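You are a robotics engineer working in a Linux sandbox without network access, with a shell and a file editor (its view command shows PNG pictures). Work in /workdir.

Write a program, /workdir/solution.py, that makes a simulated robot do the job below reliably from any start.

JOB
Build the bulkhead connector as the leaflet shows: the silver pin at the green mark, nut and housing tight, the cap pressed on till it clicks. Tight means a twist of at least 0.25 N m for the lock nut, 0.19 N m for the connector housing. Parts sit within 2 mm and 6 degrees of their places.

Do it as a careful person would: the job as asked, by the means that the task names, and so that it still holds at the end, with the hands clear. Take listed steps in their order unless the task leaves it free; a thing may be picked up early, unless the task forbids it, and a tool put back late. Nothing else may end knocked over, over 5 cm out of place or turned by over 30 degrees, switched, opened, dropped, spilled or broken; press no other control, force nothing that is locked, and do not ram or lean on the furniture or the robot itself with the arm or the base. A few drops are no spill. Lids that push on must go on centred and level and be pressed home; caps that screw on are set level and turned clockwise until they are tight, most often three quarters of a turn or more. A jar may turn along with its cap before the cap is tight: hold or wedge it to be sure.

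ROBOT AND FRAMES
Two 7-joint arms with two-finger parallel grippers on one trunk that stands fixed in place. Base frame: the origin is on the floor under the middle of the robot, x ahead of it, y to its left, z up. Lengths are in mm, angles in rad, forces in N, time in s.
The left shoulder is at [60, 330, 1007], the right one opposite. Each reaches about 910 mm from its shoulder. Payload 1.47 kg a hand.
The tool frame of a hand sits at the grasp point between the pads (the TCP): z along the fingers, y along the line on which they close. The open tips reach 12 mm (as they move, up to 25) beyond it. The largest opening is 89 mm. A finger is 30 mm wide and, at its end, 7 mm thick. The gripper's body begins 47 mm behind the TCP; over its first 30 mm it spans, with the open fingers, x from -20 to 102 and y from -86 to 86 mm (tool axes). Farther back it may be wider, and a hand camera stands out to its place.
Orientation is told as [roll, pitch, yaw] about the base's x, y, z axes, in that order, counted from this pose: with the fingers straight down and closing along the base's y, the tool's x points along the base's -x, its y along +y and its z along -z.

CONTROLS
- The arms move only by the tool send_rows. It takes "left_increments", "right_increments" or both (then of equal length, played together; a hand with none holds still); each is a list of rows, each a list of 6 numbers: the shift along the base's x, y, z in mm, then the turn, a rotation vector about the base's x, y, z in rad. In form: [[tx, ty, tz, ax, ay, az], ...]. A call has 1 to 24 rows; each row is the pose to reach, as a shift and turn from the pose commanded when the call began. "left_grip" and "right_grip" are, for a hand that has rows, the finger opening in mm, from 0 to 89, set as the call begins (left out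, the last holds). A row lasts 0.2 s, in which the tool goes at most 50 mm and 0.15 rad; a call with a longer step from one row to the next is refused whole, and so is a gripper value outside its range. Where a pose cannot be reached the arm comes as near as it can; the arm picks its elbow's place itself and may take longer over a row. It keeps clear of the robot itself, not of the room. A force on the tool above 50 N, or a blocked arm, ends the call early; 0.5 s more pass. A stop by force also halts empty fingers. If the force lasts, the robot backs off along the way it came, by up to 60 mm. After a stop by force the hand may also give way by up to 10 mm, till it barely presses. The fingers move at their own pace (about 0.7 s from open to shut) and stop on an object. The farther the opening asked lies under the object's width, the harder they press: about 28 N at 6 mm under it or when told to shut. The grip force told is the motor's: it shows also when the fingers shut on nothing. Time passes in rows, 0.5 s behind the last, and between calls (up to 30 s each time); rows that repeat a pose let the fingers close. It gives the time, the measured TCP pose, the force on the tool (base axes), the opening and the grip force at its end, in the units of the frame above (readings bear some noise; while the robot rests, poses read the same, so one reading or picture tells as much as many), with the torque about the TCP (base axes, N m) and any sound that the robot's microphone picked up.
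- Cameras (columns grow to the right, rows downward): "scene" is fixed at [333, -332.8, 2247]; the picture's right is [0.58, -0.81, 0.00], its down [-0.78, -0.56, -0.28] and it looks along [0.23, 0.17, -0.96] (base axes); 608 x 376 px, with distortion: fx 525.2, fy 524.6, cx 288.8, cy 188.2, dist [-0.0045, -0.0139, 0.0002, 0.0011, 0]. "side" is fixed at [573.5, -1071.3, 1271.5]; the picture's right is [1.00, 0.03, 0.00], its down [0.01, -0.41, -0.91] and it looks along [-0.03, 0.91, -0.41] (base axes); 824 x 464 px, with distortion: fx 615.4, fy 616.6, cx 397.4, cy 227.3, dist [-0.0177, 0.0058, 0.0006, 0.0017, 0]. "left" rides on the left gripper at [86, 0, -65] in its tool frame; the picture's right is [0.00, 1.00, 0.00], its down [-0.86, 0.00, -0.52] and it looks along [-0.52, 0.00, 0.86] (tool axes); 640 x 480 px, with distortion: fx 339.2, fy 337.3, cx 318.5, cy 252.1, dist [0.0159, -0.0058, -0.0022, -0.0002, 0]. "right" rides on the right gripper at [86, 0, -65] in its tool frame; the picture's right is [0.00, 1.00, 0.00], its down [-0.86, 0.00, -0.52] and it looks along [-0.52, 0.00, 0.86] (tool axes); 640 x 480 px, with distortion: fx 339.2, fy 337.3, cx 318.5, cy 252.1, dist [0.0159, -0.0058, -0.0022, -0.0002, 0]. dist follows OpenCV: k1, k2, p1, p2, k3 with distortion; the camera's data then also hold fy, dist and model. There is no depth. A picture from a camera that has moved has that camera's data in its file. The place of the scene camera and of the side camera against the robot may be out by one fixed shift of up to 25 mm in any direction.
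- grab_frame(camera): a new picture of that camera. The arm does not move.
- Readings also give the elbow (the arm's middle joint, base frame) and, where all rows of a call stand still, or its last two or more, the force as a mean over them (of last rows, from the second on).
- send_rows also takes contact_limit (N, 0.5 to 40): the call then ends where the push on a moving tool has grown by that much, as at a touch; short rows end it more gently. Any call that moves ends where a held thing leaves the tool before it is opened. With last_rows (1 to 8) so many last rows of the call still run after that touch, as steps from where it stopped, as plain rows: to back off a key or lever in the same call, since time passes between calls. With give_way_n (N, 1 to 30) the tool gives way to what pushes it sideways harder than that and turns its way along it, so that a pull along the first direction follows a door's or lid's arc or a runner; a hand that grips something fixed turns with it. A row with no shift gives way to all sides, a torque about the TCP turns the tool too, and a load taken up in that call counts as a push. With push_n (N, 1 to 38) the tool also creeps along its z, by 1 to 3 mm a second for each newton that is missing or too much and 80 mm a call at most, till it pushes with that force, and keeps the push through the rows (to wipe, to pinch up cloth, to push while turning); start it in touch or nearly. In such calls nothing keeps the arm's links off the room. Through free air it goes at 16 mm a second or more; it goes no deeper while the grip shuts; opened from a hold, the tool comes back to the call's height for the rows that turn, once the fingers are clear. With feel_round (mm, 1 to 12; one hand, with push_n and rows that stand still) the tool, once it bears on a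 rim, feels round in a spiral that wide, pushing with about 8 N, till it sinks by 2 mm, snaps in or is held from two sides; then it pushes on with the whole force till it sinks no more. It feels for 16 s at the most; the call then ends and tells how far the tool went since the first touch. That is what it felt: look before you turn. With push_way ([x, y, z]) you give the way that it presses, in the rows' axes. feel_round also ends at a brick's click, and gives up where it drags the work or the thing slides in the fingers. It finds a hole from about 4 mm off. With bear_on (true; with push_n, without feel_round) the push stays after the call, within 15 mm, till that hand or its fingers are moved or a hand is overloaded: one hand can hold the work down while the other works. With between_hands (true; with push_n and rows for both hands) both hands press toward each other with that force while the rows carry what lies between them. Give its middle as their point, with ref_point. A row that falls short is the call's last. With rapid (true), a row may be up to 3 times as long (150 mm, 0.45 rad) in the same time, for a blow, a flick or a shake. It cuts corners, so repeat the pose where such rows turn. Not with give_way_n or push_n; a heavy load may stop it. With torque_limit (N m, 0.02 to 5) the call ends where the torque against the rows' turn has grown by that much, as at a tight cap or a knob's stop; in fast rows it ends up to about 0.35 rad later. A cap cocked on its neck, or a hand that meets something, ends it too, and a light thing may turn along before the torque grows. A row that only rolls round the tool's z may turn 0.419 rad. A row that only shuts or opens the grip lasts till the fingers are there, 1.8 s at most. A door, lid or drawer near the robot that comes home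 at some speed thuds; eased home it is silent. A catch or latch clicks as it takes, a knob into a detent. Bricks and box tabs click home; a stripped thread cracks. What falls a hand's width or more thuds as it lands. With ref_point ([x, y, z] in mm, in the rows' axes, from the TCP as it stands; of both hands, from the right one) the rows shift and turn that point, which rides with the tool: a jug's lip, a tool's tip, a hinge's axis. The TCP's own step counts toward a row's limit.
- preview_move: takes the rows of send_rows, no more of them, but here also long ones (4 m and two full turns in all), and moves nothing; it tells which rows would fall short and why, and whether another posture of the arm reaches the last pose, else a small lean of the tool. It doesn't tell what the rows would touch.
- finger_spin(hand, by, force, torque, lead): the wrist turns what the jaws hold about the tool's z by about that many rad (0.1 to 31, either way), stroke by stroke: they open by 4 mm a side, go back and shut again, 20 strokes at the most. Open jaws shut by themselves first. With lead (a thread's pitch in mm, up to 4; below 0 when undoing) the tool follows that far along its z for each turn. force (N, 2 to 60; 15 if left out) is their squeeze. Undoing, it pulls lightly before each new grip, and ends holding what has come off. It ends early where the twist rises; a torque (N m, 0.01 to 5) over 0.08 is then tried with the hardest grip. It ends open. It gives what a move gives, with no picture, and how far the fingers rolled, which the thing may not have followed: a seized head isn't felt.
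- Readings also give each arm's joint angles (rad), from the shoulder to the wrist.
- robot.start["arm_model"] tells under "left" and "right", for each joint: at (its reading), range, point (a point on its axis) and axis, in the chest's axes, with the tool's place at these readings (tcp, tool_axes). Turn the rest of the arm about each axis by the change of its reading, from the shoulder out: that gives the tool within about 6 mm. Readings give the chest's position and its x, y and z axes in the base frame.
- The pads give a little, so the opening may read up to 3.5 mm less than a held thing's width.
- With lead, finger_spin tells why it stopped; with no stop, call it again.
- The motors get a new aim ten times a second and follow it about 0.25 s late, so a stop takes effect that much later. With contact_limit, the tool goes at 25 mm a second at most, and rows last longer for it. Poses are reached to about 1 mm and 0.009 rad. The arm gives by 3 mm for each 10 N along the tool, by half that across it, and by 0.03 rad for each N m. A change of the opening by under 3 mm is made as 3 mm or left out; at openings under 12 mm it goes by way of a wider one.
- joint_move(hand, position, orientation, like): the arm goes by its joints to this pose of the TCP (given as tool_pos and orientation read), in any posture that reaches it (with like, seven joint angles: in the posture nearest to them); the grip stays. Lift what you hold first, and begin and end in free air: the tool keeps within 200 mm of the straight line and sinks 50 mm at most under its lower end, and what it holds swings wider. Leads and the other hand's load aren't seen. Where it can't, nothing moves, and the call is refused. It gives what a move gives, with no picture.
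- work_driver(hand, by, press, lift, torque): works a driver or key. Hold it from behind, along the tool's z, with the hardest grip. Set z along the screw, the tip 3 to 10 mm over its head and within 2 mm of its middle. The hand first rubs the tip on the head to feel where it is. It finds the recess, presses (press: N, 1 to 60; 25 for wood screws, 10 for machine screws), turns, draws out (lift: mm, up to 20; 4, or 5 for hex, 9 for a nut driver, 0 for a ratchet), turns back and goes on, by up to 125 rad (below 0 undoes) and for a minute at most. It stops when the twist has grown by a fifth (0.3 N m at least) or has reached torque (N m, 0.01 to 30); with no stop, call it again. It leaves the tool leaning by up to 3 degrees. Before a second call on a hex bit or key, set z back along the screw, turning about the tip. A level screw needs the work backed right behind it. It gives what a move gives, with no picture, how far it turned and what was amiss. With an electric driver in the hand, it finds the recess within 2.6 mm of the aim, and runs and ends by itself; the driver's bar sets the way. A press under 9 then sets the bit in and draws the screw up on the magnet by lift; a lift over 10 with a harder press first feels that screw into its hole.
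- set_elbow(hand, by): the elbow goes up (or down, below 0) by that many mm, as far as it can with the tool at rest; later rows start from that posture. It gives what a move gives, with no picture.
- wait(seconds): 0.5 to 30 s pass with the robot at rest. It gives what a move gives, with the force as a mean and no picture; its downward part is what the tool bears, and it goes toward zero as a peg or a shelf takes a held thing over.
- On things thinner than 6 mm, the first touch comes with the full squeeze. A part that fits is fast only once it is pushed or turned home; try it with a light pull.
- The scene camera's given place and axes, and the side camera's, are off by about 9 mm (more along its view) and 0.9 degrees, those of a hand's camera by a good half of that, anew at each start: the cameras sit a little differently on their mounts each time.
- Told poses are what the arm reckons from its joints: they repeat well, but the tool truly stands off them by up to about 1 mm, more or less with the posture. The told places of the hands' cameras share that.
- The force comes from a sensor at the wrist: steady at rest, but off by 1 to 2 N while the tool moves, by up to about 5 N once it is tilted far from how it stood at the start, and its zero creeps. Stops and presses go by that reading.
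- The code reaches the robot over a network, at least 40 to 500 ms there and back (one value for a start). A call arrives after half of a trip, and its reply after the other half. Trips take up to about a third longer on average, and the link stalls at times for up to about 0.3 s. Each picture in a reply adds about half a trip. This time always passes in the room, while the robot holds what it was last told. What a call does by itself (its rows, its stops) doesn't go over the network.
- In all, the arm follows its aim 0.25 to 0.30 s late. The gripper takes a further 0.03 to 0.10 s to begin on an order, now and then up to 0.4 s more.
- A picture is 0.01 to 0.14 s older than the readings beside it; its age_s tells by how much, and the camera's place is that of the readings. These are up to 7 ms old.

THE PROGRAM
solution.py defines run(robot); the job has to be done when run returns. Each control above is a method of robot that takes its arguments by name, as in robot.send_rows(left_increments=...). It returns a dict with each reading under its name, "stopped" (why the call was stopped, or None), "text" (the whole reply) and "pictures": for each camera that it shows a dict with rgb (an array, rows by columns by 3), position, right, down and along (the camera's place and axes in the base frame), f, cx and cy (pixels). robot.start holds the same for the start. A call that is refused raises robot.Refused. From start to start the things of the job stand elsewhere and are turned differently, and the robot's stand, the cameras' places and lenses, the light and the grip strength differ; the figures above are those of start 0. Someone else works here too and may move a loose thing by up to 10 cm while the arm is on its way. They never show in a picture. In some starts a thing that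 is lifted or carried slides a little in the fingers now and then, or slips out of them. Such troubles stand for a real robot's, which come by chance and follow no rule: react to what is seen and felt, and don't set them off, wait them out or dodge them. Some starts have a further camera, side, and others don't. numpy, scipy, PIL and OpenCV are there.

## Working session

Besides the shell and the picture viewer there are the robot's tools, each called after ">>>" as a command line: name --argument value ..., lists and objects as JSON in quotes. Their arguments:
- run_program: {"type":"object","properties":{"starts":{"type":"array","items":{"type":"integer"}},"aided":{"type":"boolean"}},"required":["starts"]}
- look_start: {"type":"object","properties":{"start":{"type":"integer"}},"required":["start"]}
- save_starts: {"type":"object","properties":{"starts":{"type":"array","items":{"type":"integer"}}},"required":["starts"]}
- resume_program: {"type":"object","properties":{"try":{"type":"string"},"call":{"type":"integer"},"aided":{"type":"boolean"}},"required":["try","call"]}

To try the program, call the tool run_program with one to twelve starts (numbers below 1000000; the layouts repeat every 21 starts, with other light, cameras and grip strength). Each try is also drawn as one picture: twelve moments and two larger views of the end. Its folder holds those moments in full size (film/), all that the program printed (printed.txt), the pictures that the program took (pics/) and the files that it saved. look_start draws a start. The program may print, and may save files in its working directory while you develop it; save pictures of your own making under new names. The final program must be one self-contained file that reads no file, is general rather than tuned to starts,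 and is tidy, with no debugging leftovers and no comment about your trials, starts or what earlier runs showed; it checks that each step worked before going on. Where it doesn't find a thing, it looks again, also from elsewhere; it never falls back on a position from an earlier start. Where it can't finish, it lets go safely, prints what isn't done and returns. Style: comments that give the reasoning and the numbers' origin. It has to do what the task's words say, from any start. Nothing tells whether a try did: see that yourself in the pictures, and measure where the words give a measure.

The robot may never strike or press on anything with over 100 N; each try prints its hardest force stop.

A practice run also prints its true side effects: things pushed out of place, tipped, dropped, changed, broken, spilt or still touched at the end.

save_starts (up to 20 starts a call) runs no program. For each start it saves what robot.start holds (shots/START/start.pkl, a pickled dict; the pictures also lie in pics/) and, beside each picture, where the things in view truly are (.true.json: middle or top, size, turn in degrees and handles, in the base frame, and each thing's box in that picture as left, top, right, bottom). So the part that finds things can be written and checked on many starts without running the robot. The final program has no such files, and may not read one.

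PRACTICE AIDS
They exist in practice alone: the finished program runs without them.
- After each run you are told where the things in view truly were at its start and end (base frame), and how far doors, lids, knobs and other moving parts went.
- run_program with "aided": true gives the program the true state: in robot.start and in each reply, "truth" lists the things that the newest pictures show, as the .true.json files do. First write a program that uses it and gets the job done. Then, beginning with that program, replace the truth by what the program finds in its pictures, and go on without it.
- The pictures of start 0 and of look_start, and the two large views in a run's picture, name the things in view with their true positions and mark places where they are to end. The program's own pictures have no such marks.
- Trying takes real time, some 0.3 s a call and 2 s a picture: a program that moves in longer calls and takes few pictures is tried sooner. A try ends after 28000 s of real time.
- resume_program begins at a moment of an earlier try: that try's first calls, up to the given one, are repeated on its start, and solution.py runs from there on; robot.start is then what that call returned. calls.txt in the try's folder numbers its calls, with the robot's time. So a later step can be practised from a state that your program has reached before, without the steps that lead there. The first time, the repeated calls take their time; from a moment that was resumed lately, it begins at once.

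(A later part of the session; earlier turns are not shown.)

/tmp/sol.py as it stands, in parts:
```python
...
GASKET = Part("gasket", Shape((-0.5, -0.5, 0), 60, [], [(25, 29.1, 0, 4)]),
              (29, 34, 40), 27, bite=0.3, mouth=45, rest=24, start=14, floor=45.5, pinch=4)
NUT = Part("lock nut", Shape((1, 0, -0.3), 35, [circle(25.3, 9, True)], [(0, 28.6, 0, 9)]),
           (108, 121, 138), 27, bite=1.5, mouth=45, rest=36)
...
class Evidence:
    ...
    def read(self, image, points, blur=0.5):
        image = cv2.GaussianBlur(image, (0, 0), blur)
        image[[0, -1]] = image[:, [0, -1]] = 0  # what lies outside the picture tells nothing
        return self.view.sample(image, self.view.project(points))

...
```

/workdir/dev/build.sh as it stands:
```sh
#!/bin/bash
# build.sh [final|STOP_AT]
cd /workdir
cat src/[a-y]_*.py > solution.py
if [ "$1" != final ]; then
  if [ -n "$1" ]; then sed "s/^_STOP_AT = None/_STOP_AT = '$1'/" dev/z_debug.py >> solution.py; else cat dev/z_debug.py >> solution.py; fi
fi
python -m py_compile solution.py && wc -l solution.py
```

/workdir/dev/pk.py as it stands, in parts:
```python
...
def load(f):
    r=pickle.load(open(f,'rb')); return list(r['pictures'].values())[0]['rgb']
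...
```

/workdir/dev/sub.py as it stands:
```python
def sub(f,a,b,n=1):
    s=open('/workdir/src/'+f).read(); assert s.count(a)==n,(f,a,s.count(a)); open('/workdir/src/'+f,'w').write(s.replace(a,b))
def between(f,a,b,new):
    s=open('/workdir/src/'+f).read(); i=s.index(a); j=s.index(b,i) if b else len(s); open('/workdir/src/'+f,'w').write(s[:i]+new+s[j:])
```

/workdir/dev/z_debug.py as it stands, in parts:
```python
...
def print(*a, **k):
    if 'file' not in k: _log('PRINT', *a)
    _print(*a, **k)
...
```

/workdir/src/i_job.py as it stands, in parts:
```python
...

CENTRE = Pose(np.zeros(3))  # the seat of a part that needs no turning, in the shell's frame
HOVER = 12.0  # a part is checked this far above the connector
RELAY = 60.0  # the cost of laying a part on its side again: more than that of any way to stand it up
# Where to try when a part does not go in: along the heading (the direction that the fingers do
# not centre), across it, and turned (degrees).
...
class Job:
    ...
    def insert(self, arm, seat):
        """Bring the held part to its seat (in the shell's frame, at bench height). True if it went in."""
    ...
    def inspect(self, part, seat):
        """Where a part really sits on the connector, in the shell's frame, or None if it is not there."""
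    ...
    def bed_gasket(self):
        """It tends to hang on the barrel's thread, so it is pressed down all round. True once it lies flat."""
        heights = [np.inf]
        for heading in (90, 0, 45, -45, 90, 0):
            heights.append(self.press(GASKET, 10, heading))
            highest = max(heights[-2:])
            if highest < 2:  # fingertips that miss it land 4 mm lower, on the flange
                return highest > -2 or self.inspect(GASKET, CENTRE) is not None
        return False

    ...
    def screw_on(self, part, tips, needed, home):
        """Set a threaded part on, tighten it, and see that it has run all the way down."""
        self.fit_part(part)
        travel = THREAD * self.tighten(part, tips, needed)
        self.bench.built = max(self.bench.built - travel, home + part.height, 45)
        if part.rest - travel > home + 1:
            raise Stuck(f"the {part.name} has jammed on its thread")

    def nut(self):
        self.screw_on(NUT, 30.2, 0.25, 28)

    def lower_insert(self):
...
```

```bash
cd /workdir; grep -h "press gasket" runs/050_start14[056]/log.txt runs/050_start150/log.txt; grep -E "tighten|grip" runs/050_start145/log.txt | sed -n '3,45p' | cut -c1-120; for s in runs/04[6-9]* runs/050*; do echo -n "$(sed -n '/STEP nut/,/STEP lower/p' $s/log.txt | grep -c ' bear ')/$(sed -n '/STEP housing/,/STEP ring/p' $s/log.txt | grep -c ' bear ') "; done; ls runs/050_start145 | head -30
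```

```text
  press gasket (10, 90) above -0.8
  press gasket (10, 0) above -0.8
  press gasket (10, 90) above 2.2
  press gasket (10, 0) above 1.3
  press gasket (10, 45) above 1.8
  press gasket (10, 90) above -0.1
  press gasket (10, 0) above -0.2
  press gasket (10, 90) above -0.2
  press gasket (10, 0) above -0.2
    l grip t187 n1 [613.1 398.1 767.7] e [0.  0.1 1.4] h45 F [-0.4  0.2  3.8] Mz -0.01 w 57.2 19.3 
    l grip t202 n1 [665.3  99.8 802. ] e [-0.9 -0.5 -2. ] h-21 F [-0.3  0.1  1.2] Mz -0.01 w 67.1 0.0 
    l grip t218 n1 [666.5 100.  791.7] e [ 0.  -0.2  0.4] h100 F [-0.6 -0.1  1.1] Mz 0.0 w 56.8 20.1 
    l tighten t222 n39 [666.1  99.8 791.5] e [-0.4 -0.2  1. ] h38 F [-0.7 -0.4  0.4] Mz -0.07 w 56.8 20.4 ['stopped in r
    l tighten t240 n25 [665.9 100.  791.7] e [-0.1  0.1  1.2] h-7 F [-0.1  0.1  0.6] Mz -0.14 w 56.8 19.8 ['stopped in r
    l tighten t260 n18 [665.9 100.3 791.7] e [0.  0.2 0.4] h-121 F [-0.3  0.8  3.5] Mz 0.04 w 56.8 20.0 
    l grip t262 n1 [665.8 100.4 790.3] e [-0.1  0.1 -1.4] h-121 F [ 0.3 -0.1  0.5] Mz 0.0 w 70.8 0.1 
    l grip t276 n1 [666.2 100.1 792.1] e [0.4 0.  0.8] h99 F [-0.2  0.   1.5] Mz 0.0 w 57.2 20.0 
    l tighten t278 n39 [666.1 100.2 792.2] e [-0.1  0.1  1.3] h97 F [0.8 0.1 0.8] Mz -0.05 w 57.2 20.0 ['stopped in row 
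    l tighten t298 n36 [666.5 100.1 792.2] e [ 0.3 -0.2  1.2] h-4 F [0.3 0.6 1.1] Mz -0.05 w 57.2 19.4 ['stopped in row 
    l tighten t315 n18 [666.3  99.9 791.7] e [-0.2 -0.2  0.3] h-68 F [ 0.3 -0.1  0.2] Mz 0.0 w 57.2 19.8 ['stopped in ro
    l tighten t332 n7 [665.8  99.7 791.3] e [-0.3 -0.2 -0.1] h-121 F [0.  0.4 0.2] Mz 0.03 w 57.2 20.6 
    l grip t333 n1 [665.9  99.7 791.4] e [0.1 0.  0.1] h-121 F [0.3 0.4 0.2] Mz 0.0 w 71.3 0.0 
    l grip t348 n1 [666.5 100.7 792.2] e [-0.2 -0.3  0.3] h99 F [-0.9 -0.6  1.3] Mz 0.01 w 57.2 19.7 
    l tighten t351 n39 [666.7 100.6 792. ] e [ 0.2 -0.1  1. ] h35 F [0.4 0.1 0.3] Mz 0.0 w 57.2 19.9 ['stopped in row 13
    l tighten t368 n25 [666.9 100.3 791.9] e [ 0.1 -0.1  0.8] h-12 F [0.5 0.4 0.3] Mz -0.01 w 57.2 19.7 ['stopped in row
    l tighten t389 n17 [665.7  99.4 791.8] e [-0.9 -0.4  0.6] h-121 F [-3.1  0.   0.5] Mz 0.1 w 57.2 19.7 
    l grip t390 n1 [666.7 100.  791.7] e [ 1.   0.6 -0.1] h-121 F [0.3 0.2 0.2] Mz 0.01 w 71.3 0.0 
    l grip t404 n1 [666.2 100.5 791.6] e [ 0.1 -0.4  1. ] h99 F [-1.2  0.8  2.5] Mz 0.0 w 57.2 19.9 
    l tighten t406 n39 [665.7 100.9 791.8] e [-0.5  0.4  1.4] h97 F [0.4 0.4 0.7] Mz -0.21 w 57.2 19.7 ['stopped in row 
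    l tighten t421 n36 [666.1 100.6 792.1] e [ 0.1 -0.2  1.4] h79 F [0.8 0.2 0.4] Mz -0.05 w 57.2 19.9 ['stopped in row 
    l tighten t441 n33 [666.6 100.3 791.9] e [ 0.2 -0.3  0.9] h-24 F [ 0.7 -0.1  0.7] Mz -0.02 w 57.2 19.8 ['stopped in 
    l tighten t459 n15 [666.2  99.4 791.6] e [-0.4 -0.2  0. ] h-121 F [-2.3 -0.4  0.7] Mz 0.05 w 57.2 19.6 
    l grip t460 n1 [667.1  99.8 791.5] e [ 0.9  0.4 -0.1] h-121 F [ 0.2  0.4 -0.1] Mz 0.0 w 71.3 0.0 
    l grip t475 n1 [666.4 100.1 792.4] e [-0.9 -0.3 -0.1] h99 F [-1.9 -0.3  0.8] Mz -0.01 w 57.6 20.2 
    l tighten t488 n39 [666.2 100.1 791. ] e [-0.2  0.  -0.2] h-121 F [-3. -1.  1.] Mz 0.1 w 57.6 20.0 
    l grip t490 n1 [667.2 100.7 791. ] e [1.  0.6 0. ] h-121 F [0.3 0.4 0.4] Mz -0.01 w 71.5 0.0 
    l grip t505 n1 [666.3  99.7 791.6] e [0.  0.1 0.7] h99 F [-0.8  0.3  1.5] Mz 0.0 w 57.2 19.8 
    l tighten t506 n39 [666.   99.9 791.9] e [-0.3  0.2  1.5] h91 F [0.9 0.4 1. ] Mz -0.11 w 57.2 20.2 ['stopped in row 
    l tighten t527 n35 [666.2 100.2 791.9] e [0.1 0.2 1.3] h-41 F [0.8 0.  0.9] Mz -0.12 w 57.6 19.8 ['stopped in row 22
    l tighten t543 n12 [666.1  99.9 791.4] e [ 0.  -0.1  0.1] h-82 F [-0.1  0.2  0.3] Mz -0.11 w 57.6 20.1 ['stopped in 
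    l tighten t559 n4 [665.9  99.8 791.5] e [-0.1 -0.3  0.2] h-101 F [-0.5  0.6  0.7] Mz -0.12 w 57.6 20.3 ['stopped in 
    l grip t574 n1 [665.8  99.9 791.2] e [ 0.1 -0.1 -0.1] h-117 F [0.1 0.7 0.4] Mz -0.01 w 71.5 0.0 
    l grip t589 n1 [666.3 100.8 791.7] e [-0.5 -0.4  0.1] h99 F [-1.2 -0.3  0.2] Mz -0.06 w 57.6 20.0 
    l tighten t590 n39 [666.  100.8 791.9] e [-0.3  0.   1.4] h92 F [-1.2  0.4  0.9] Mz -0.05 w 57.6 19.8 ['stopped in r
    l tighten t610 n35 [666.2  99.9 791.9] e [ 0.  -1.   1.3] h-25 F [ 1.1 -0.5  0.2] Mz -0.07 w 57.6 19.2 ['stopped in 
    l grip t624 n1 [666.2  99.9 791.9] e [0.1 0.1 0. ] h-40 F [0.3 0.4 0.4] Mz -0.01 w 71.5 0.1 
    l grip t646 n1 [797.8 362.5 785. ] e [0.1 0.  0.4] h-26 F [-0.3  0.2  1.5] Mz -0.01 w 42.0 19.3 
    l grip t660 n1 [659.7  97.9 813.7] e [0. 0. 0.] h14 F [-0.2  0.4  1.5] Mz -0.03 w 52.4 0.1 
    l grip t674 n1 [680.  -84.3 829.5] e [0.  0.  0.3] h-5 F [-0.7  0.1  1.7] Mz -0.01 w 5.9 19.7 
    l grip t693 n1 [659.6  88.7 863.6] e [-0.1  0.1  0. ] h-1 F [-0.6  0.2  1.5] Mz -0.02 w 16.1 0.0 
    r grip t712 n1 [679.3 -52.3 828.1] e [ 0.1  0.  -0.1] h25 F [0.5 0.3 0.5] Mz 0.0 w 5.9 19.2 
    r grip t736 n1 [648.6  91.5 862.9] e [-0.1  0.  -0.1] h29 F [ 0.3 -0.1  0.3] Mz 0.0 w 16.1 0.0 
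0/0 0/0 0/0 0/0 3/2 4/0 22/4 3/3 2/3 5/2 13/3 3/4 4/3 8/3 3/3 3/3 0/0 6/0 4/0 7/0 4/0 3/0 6/0 3/0 3/0 4/2 4/2 2/4 2/3 9/4 159/2 4/2 4/4 4/3 3/4 13/2 9/2 calls.txt
film
film.png
log.txt
pics
printed.txt
solution.py
v001_survey_look_at.pkl
v002_survey_look_at.pkl
v003_survey_look_at.pkl
v004_survey_look_at.pkl
v005_survey_look_at.pkl
v006_survey_look_at.pkl
v007_survey_look_at.pkl
v008_survey_look_at.pkl
v009_survey_look_at.pkl
v010_survey_look_at.pkl
v011_survey_look_at.pkl
v012_survey_look_at.pkl
v013_survey_look_at.pkl
v014_survey_look_at.pkl
v015_survey_look_at.pkl
v016_gasket_take.pkl
v017_gasket_insert.pkl
v018_gasket_insert.pkl
v019_nut_take.pkl
v020_nut_insert.pkl
v021_nut_look_at.pkl
v022_lower_insert_take.pkl
v023_lower_insert_look_at.pkl
```

```bash
cd /workdir; for s in runs/04[0-9]* runs/050*; do n=$(sed -n '/STEP nut/,/STEP lower/p' $s/log.txt | grep -c ' bear '); [ $n -gt 0 ] && echo "$(grep 'press gasket' $s/log.txt | tail -2 | awk '{printf "%s ", $NF}') bears $n $(sed -n '/STEP nut/,/STEP lower/p' $s/log.txt | grep ' bear ' | tail -1 | awk '{print $1}') $(basename $s) $(grep 'calib' $s/log.txt | tail -1 | sed 's/.*\] \[\(6[^]]*\)\].*/\1/')"; done | sort -n | column -t | awk '{print $1,$2,$3,$4,$5,$6,$8}' | paste - - - | column -t
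```

```text
bash: column: command not found
bash: column: command not found
```

```bash
cd /workdir; for s in runs/03[0-9]* runs/04[0-9]* runs/050*; do n=$(sed -n '/STEP nut/,/STEP lower/p' $s/log.txt 2>/dev/null| grep -c ' bear '); [ $n -gt 0 ] && echo "$(grep 'press gasket' $s/log.txt | tail -2 | awk '{printf "%s ", $NF}')b$n $(sed -n '/STEP nut/,/STEP lower/p' $s/log.txt | grep ' bear ' | tail -1 | awk '{print $1}') $(basename $s | sed s/_start/:/)"; done | sort -n | paste - - - - 
```

```text
-2.2 -1.6 b3 r 038:53	-1.9 -1.4 b2 r 033:17	-1.8 -0.9 b3 l 050:149	-1.8 -2.2 b2 l 030:6
-1.5 -1.1 b5 r 047:125	-1.3 -1.0 b2 r 050:143	-1.2 -0.2 b2 r 042:106	-1.2 -0.7 b4 l 042:109
-1.2 -1.1 b4 l 050:147	-1.1 -0.6 b9 l 050:151	-1.1 -4.3 b3 l 049:138	-1.0 -0.2 b13 l 047:126
-1.0 -0.2 b4 r 047:128	-1.0 -0.6 b4 r 047:121	-1.0 -0.9 b3 l 047:123	-1.0 -1.3 b3 r 047:127
-0.9 -0.1 b3 r 042:100	-0.9 -0.3 b10 l 042:105	-0.9 -0.7 b5 l 038:36	-0.9 -4.2 b4 l 037:32
-0.9 0.1 b8 r 047:129	-0.8 -0.7 b3 r 049:139	-0.8 -0.8 b4 l 050:140	-0.7 -0.1 b5 r 042:104
-0.7 -0.3 b4 l 042:110	-0.7 -0.4 b3 l 042:107	-0.7 -0.9 b3 l 047:130	-0.6 -0.1 b4 l 050:148
-0.6 -0.2 b2 l 037:38	-0.6 -0.7 b100 l 033:11	-0.6 -0.7 b9 r 050:144	-0.6 -0.9 b2 l 042:108
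-0.5 -0.2 b2 l 050:142	-0.5 -0.3 b4 r 049:135	-0.5 -0.6 b3 l 047:131	-0.5 -0.7 b7 r 049:134
-0.5 0.2 b4 l 042:101	-0.4 -0.1 b6 l 049:132	-0.4 -0.2 b4 l 033:15	-0.4 -0.5 b3 l 042:102
-0.4 -0.8 b6 l 049:137	-0.3 -0.3 b2 l 042:111	-0.2 -0.2 b13 l 050:150	-0.2 -0.2 b3 l 037:40
-0.2 -0.2 b4 l 050:141	-0.2 -0.9 b3 l 047:120	-0.2 0.1 b22 l 047:122	-0.1 -0.2 b2 r 037:41
-0.1 -0.2 b4 r 050:146	0.0 -0.3 b3 r 038:41	0.0 -0.7 b4 l 049:133	b2 l 040:36
0.1 0.3 b2 l 047:124	0.3 -0.1 b2 l 042:103	0.4 0.4 b3 r 049:136	0.4 0.4 b4 l 037:57
1.2 1.2 b44 l 037:48	1.3 1.8 b159 l 050:145		
```

```bash
cd /workdir; cat > dev/ex30.py <<'EOF'
import glob,re,pickle,numpy as np
for r in sorted(glob.glob('runs/0[2-9]*')):
    try: L=open(r+'/log.txt').read().split('\n')
    except: continue
    for i,l in enumerate(L):
        if 'left the tool' in l:
            g=next((x for x in L[i::-1] if ' grip t' in x),None); tk=next((x for x in L[i::-1] if x.startswith(' take')),'')
            if not g: continue
            f=lambda x:(int(re.search(r' t(\d+)',x)[1]),np.array(re.search(r'\[([^]]*)\]',x)[1].split(),float))
            (t0,p0),(t1,p1)=f(g),f(l); sk=next((x for x in L[i:i+60] if 'SEEK' in x),'')
            print(r[5:],tk[6:16],'dt',t1-t0,'up %.0f'%(p1-p0)[2],'far %.0f'%np.hypot(*(p1-p0)[:2]),re.search(r'row \d+',l)[0],re.search(r' n\d+',l)[0],'|',re.sub(r'.*trust \w+ ','',sk)[:70])
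print()
for r,name in (('050_start140','dust cap'),('050_start146','upper insert'),('050_start145','lower insert'),('050_start143','lower insert')):
    last=None
    for f in sorted(glob.glob(f'runs/{r}/v*.pkl')):
        for t in pickle.load(open(f,'rb'))['truth']:
            if t['name']==name:
                if last and np.linalg.norm(np.subtract(t['centre'],last[1]))>10: print(r,name,last[0][-28:],'->',f[-28:],last[1],t['centre'])
                last=f,t['centre']
EOF
python dev/ex30.py
```

```text
022_start3 gasket lef dt 17 up -1 far 26 row 4  n7 | 
022_start3 gasket lef dt 33 up -1 far 26 row 4  n7 | 
023_start3 gasket lef dt 33 up -2 far 25 row 4  n7 | 
023_start3 seal disc  dt 2 up 103 far 1 row 8  n9 | 
023_start3 cap right  dt 2 up 90 far 0 row 6  n9 | 
024_start0 gasket lef dt 17 up -2 far 26 row 4  n7 | 
024_start1 gasket lef dt 24 up -2 far 26 row 4  n7 | 
024_start4 gasket lef dt 23 up 2 far 25 row 5  n7 | 
024_start4 gasket lef dt 38 up -3 far 26 row 4  n7 | 
024_start5 gasket lef dt 17 up -1 far 26 row 4  n7 | 
024_start5 gasket lef dt 32 up -1 far 27 row 4  n7 | 
024_start7 gasket lef dt 18 up -3 far 27 row 4  n7 | 
024_start7 gasket lef dt 33 up -2 far 26 row 4  n7 | 
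024_start7 lower inse dt 6 up 56 far 326 row 19  n23 | 
024_start8 gasket lef dt 16 up 4 far 26 row 5  n7 | 
024_start9 gasket rig dt 18 up -4 far 28 row 4  n7 | 
025_start10 gasket rig dt 17 up -3 far 28 row 4  n7 | 
025_start10 seal disc  dt 22 up 30 far 2 row 4  n7 | 
025_start11 gasket lef dt 18 up -1 far 28 row 4  n7 | 
025_start11 lock nut r dt 3 up 57 far 0 row 7  n7 | 
025_start12 gasket lef dt 17 up -2 far 27 row 4  n7 | 
025_start12 gasket lef dt 33 up -4 far 27 row 4  n7 | 
025_start14 gasket lef dt 18 up -1 far 27 row 4  n7 | 
025_start6 gasket lef dt 17 up -5 far 27 row 4  n7 | 
025_start6 gasket lef dt 79 up -6 far 26 row 4  n7 | 
026_start15 gasket lef dt 5 up 42 far 168 row 9  n10 | 
026_start19 gasket lef dt 2 up 42 far 1 row 6  n7 | 
026_start20 gasket lef dt 2 up 43 far 1 row 7  n7 | 
026_start6 gasket lef dt 2 up 36 far 0 row 5  n7 | 
026_start6 lower inse dt 2 up 57 far 1 row 7  n7 | 
027_start20 gasket lef dt 5 up 43 far 171 row 9  n10 | 
028_start19  dt 11 up 5 far 2 row 4  n4 | 
028_start19  dt 3 up 7 far 3 row 9  n19 | 
028_start19  dt 1 up 5 far 1 row 4  n4 | 
028_start20  dt 4 up 6 far 5 row 8  n19 | 
030_start11 gasket lef dt 3 up 20 far 3 row 5  n5 | True fallen True [596.4 330.3 738.9] yaw 1.6 tilt 1.6 axis h174 err [-
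030_start6 gold pin l dt 2 up 72 far 1 row 5  n8 | True fallen False [ 696.2 -134.9  744. ] yaw 0.0 tilt 0.0 axis h0 err 
030_start6 gold pin r dt 4 up 100 far 196 row 8  n11 | True fallen True [734.1 -78.7 748.3] yaw -58.3 tilt 94.1 axis h32 err 
030_start6 gold pin r dt 5 up 99 far 207 row 9  n11 | True fallen True [722.2 -60.7 740.6] yaw -166.6 tilt 59.2 axis h104 er
033_start11 lower inse dt 2 up 58 far 0 row 7  n7 | True fallen True [797.3 154.7 756.3] yaw 31.8 tilt 89.8 axis h-58 err 
033_start11 lower inse dt 5 up 32 far 200 row 11  n17 | True fallen True [625.   84.6 756.9] yaw 156.7 tilt 90.0 axis h67 err 
037_start36 lock nut l dt 5 up 56 far 190 row 8  n13 | True fallen False [668.2 235.8 740. ] yaw 0.0 tilt 0.0 axis h88 err [ 
037_start40 gold pin l dt 2 up 83 far 1 row 6  n8 | True fallen False [ 646.  -121.9  744. ] yaw 0.0 tilt 0.0 axis h0 err 
037_start53 gasket lef dt 2 up 45 far 0 row 7  n7 | True fallen False [672.7 181.  754. ] yaw -0.0 tilt 0.0 axis h-116 err
038_start36 lock nut l dt 5 up 58 far 343 row 12  n15 | True fallen False [656.1 147.2 740. ] yaw -0.0 tilt 0.0 axis h80 err [
042_start101 lock nut r dt 2 up 57 far 0 row 7  n7 | True fallen False [571.9 140.9 740. ] yaw -0.0 tilt 0.0 axis h-177 err
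042_start105 lock nut l dt 2 up 51 far 0 row 5  n7 | True fallen False [765.4 378.5 740. ] yaw -0.0 tilt 0.0 axis h-122 err
042_start105 gold pin r dt 5 up 99 far 204 row 9  n11 | True fallen True [ 670.4 -140.7  778.4] yaw -173.9 tilt 116.1 axis h10
042_start105 gold pin r dt 2 up 11 far 0 row 1  n39 | True fallen True [ 559.5 -324.4  742.8] yaw 6.2 tilt 88.0 axis h60 err
042_start105 gold pin r dt 4 up 13 far 14 row 11  n39 | True fallen True [ 540.9 -317.3  742.4] yaw -105.1 tilt 87.5 axis h46 
042_start110 seal disc  dt 1 up 11 far 0 row 2  n9 | 
042_start111 lock nut l dt 2 up 58 far 1 row 7  n7 | True fallen False [784.1 325.  740. ] yaw 0.0 tilt 0.0 axis h-128 err 
043_start105 gold pin r dt 1 up 23 far 1 row 6  n6 | 
043_start105 gold pin r dt 7 up 6 far 1 row 14  n17 | 
043_start105 gold pin r dt 2 up 24 far 1 row 6  n6 | 
044_start105 gold pin r dt 2 up 24 far 1 row 6  n6 | 
045_start115 gold pin r dt 2 up 103 far 1 row 7  n9 | True fallen False [ 644.9 -199.   744. ] yaw 0.0 tilt 0.0 axis h0 err 
045_start118 silver pin dt 4 up 116 far 126 row 8  n10 | True fallen True [ 671.4 -177.7  748.5] yaw 4.6 tilt 75.8 axis h90 err
047_start121 seal disc  dt 1 up 32 far 1 row 4  n9 | 
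047_start124 seal disc  dt 1 up 25 far 0 row 3  n9 | True fallen False [724.3 396.  740. ] yaw 24.7 tilt 0.0 axis h135 err 
047_start124 seal disc  dt 2 up 29 far 0 row 3  n9 | True fallen False [723.6 396.2 740. ] yaw -37.7 tilt 0.0 axis h5 err [
048_start121 seal disc  dt 1 up -1 far 0 row 1  n1 | True fallen False [758.5 207.2 740. ] yaw 22.8 tilt 0.0 axis h156 err 
049_start132 lock nut l dt 2 up 57 far 1 row 7  n7 | True fallen False [783.7 328.2 740. ] yaw -0.0 tilt 0.0 axis h105 err 
049_start133 lower inse dt 6 up 57 far 220 row 14  n22 | 
049_start136 gasket rig dt 11 up -35 far 326 row 9  n18 | True fallen False [ 576.1 -320.2  740. ] yaw -111.1 tilt 0.0 axis h2 e
049_start138 gasket lef dt 2 up 22 far 1 row 5  n6 | True fallen True [659.9  22.  777.6] yaw 32.7 tilt 29.2 axis h107 err 
049_start138 gasket lef dt 7 up -22 far 218 row 21  n21 | True fallen False [570.2 258.  740. ] yaw -132.9 tilt 0.0 axis h89 err
049_start139 gasket lef dt 9 up 30 far 254 row 5  n37 | True fallen False [589.2 215.3 740. ] yaw -140.1 tilt 0.0 axis h96 err
050_start143 coding rin dt 6 up 110 far 313 row 12  n15 | False fallen False None   cpu 4
050_start148 coding rin dt 2 up 107 far 1 row 8  n9 | True fallen False [ 525.5 -149.8  740. ] yaw 0.0 tilt 0.0 axis h22 err

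050_start140 dust cap art140/v054_ring_look_at.pkl -> 0_start140/v055_cap_take.pkl [678.0, -309.0, 747.0] [587.0, -283.0, 747.0]
050_start140 dust cap 0_start140/v057_cap_take.pkl -> start140/v058_cap_insert.pkl [587.0, -283.0, 747.0] [664.0, 0.0, 857.0]
050_start140 dust cap start140/v058_cap_insert.pkl -> tart140/v059_cap_look_at.pkl [664.0, 0.0, 857.0] [665.0, 0.0, 836.0]
050_start146 upper insert art146/v048_seal_look_at.pkl -> 6/v049_upper_insert_take.pkl [748.0, 260.0, 747.0] [824.0, 262.0, 747.0]
050_start146 upper insert 6/v051_upper_insert_take.pkl -> v052_upper_insert_insert.pkl [824.0, 262.0, 747.0] [665.0, -100.0, 851.0]
050_start146 upper insert v052_upper_insert_insert.pkl -> 053_upper_insert_look_at.pkl [665.0, -100.0, 851.0] [666.0, -100.0, 811.0]
050_start145 lower insert tart145/v021_nut_look_at.pkl -> 5/v022_lower_insert_take.pkl [803.0, 274.0, 755.0] [804.0, 359.0, 755.0]
050_start145 lower insert 5/v024_lower_insert_take.pkl -> v025_lower_insert_insert.pkl [804.0, 359.0, 755.0] [667.0, 100.0, 813.0]
050_start145 lower insert v025_lower_insert_insert.pkl -> 026_lower_insert_look_at.pkl [667.0, 100.0, 813.0] [666.0, 100.0, 779.0]
050_start143 lower insert tart143/v022_nut_look_at.pkl -> 3/v023_lower_insert_take.pkl [558.0, 227.0, 755.0] [627.0, 257.0, 755.0]
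050_start143 lower insert 3/v025_lower_insert_take.pkl -> v026_lower_insert_insert.pkl [627.0, 257.0, 755.0] [666.0, 0.0, 812.0]
050_start143 lower insert v026_lower_insert_insert.pkl -> 027_lower_insert_look_at.pkl [666.0, 0.0, 812.0] [666.0, 0.0, 779.0]
```

```bash
cd /workdir; python - <<'EOF'
import sys; sys.path.insert(0,'dev')
from sub import *
sub('i_job.py','''            highest = max(heights[-2:])
            if highest < 2:  # fingertips that miss it land 4 mm lower, on the flange
                return highest > -2 or self.inspect(GASKET, CENTRE) is not None
''','''            self.proud = max(heights[-2:])
            if self.proud < 2.5:  # fingertips that miss it land 4 mm lower, on the flange
                return self.proud > -2 or self.inspect(GASKET, CENTRE) is not None
''')
sub('i_job.py','''in the shell's frame

    @functools''','''in the shell's frame
        self.proud = 0.0  # how far above its rest the gasket has been felt

    @functools''')
sub('i_job.py','''        self.screw_on(NUT, 30.2, 0.25, 28)
''','''        """The fingertips must keep above the gasket, or its drag would pass for tightness."""
        self.screw_on(NUT, 31 + max(self.proud, 0), 0.25, 28)
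''')
EOF
dev/build.sh
```

```text
1883 solution.py
```

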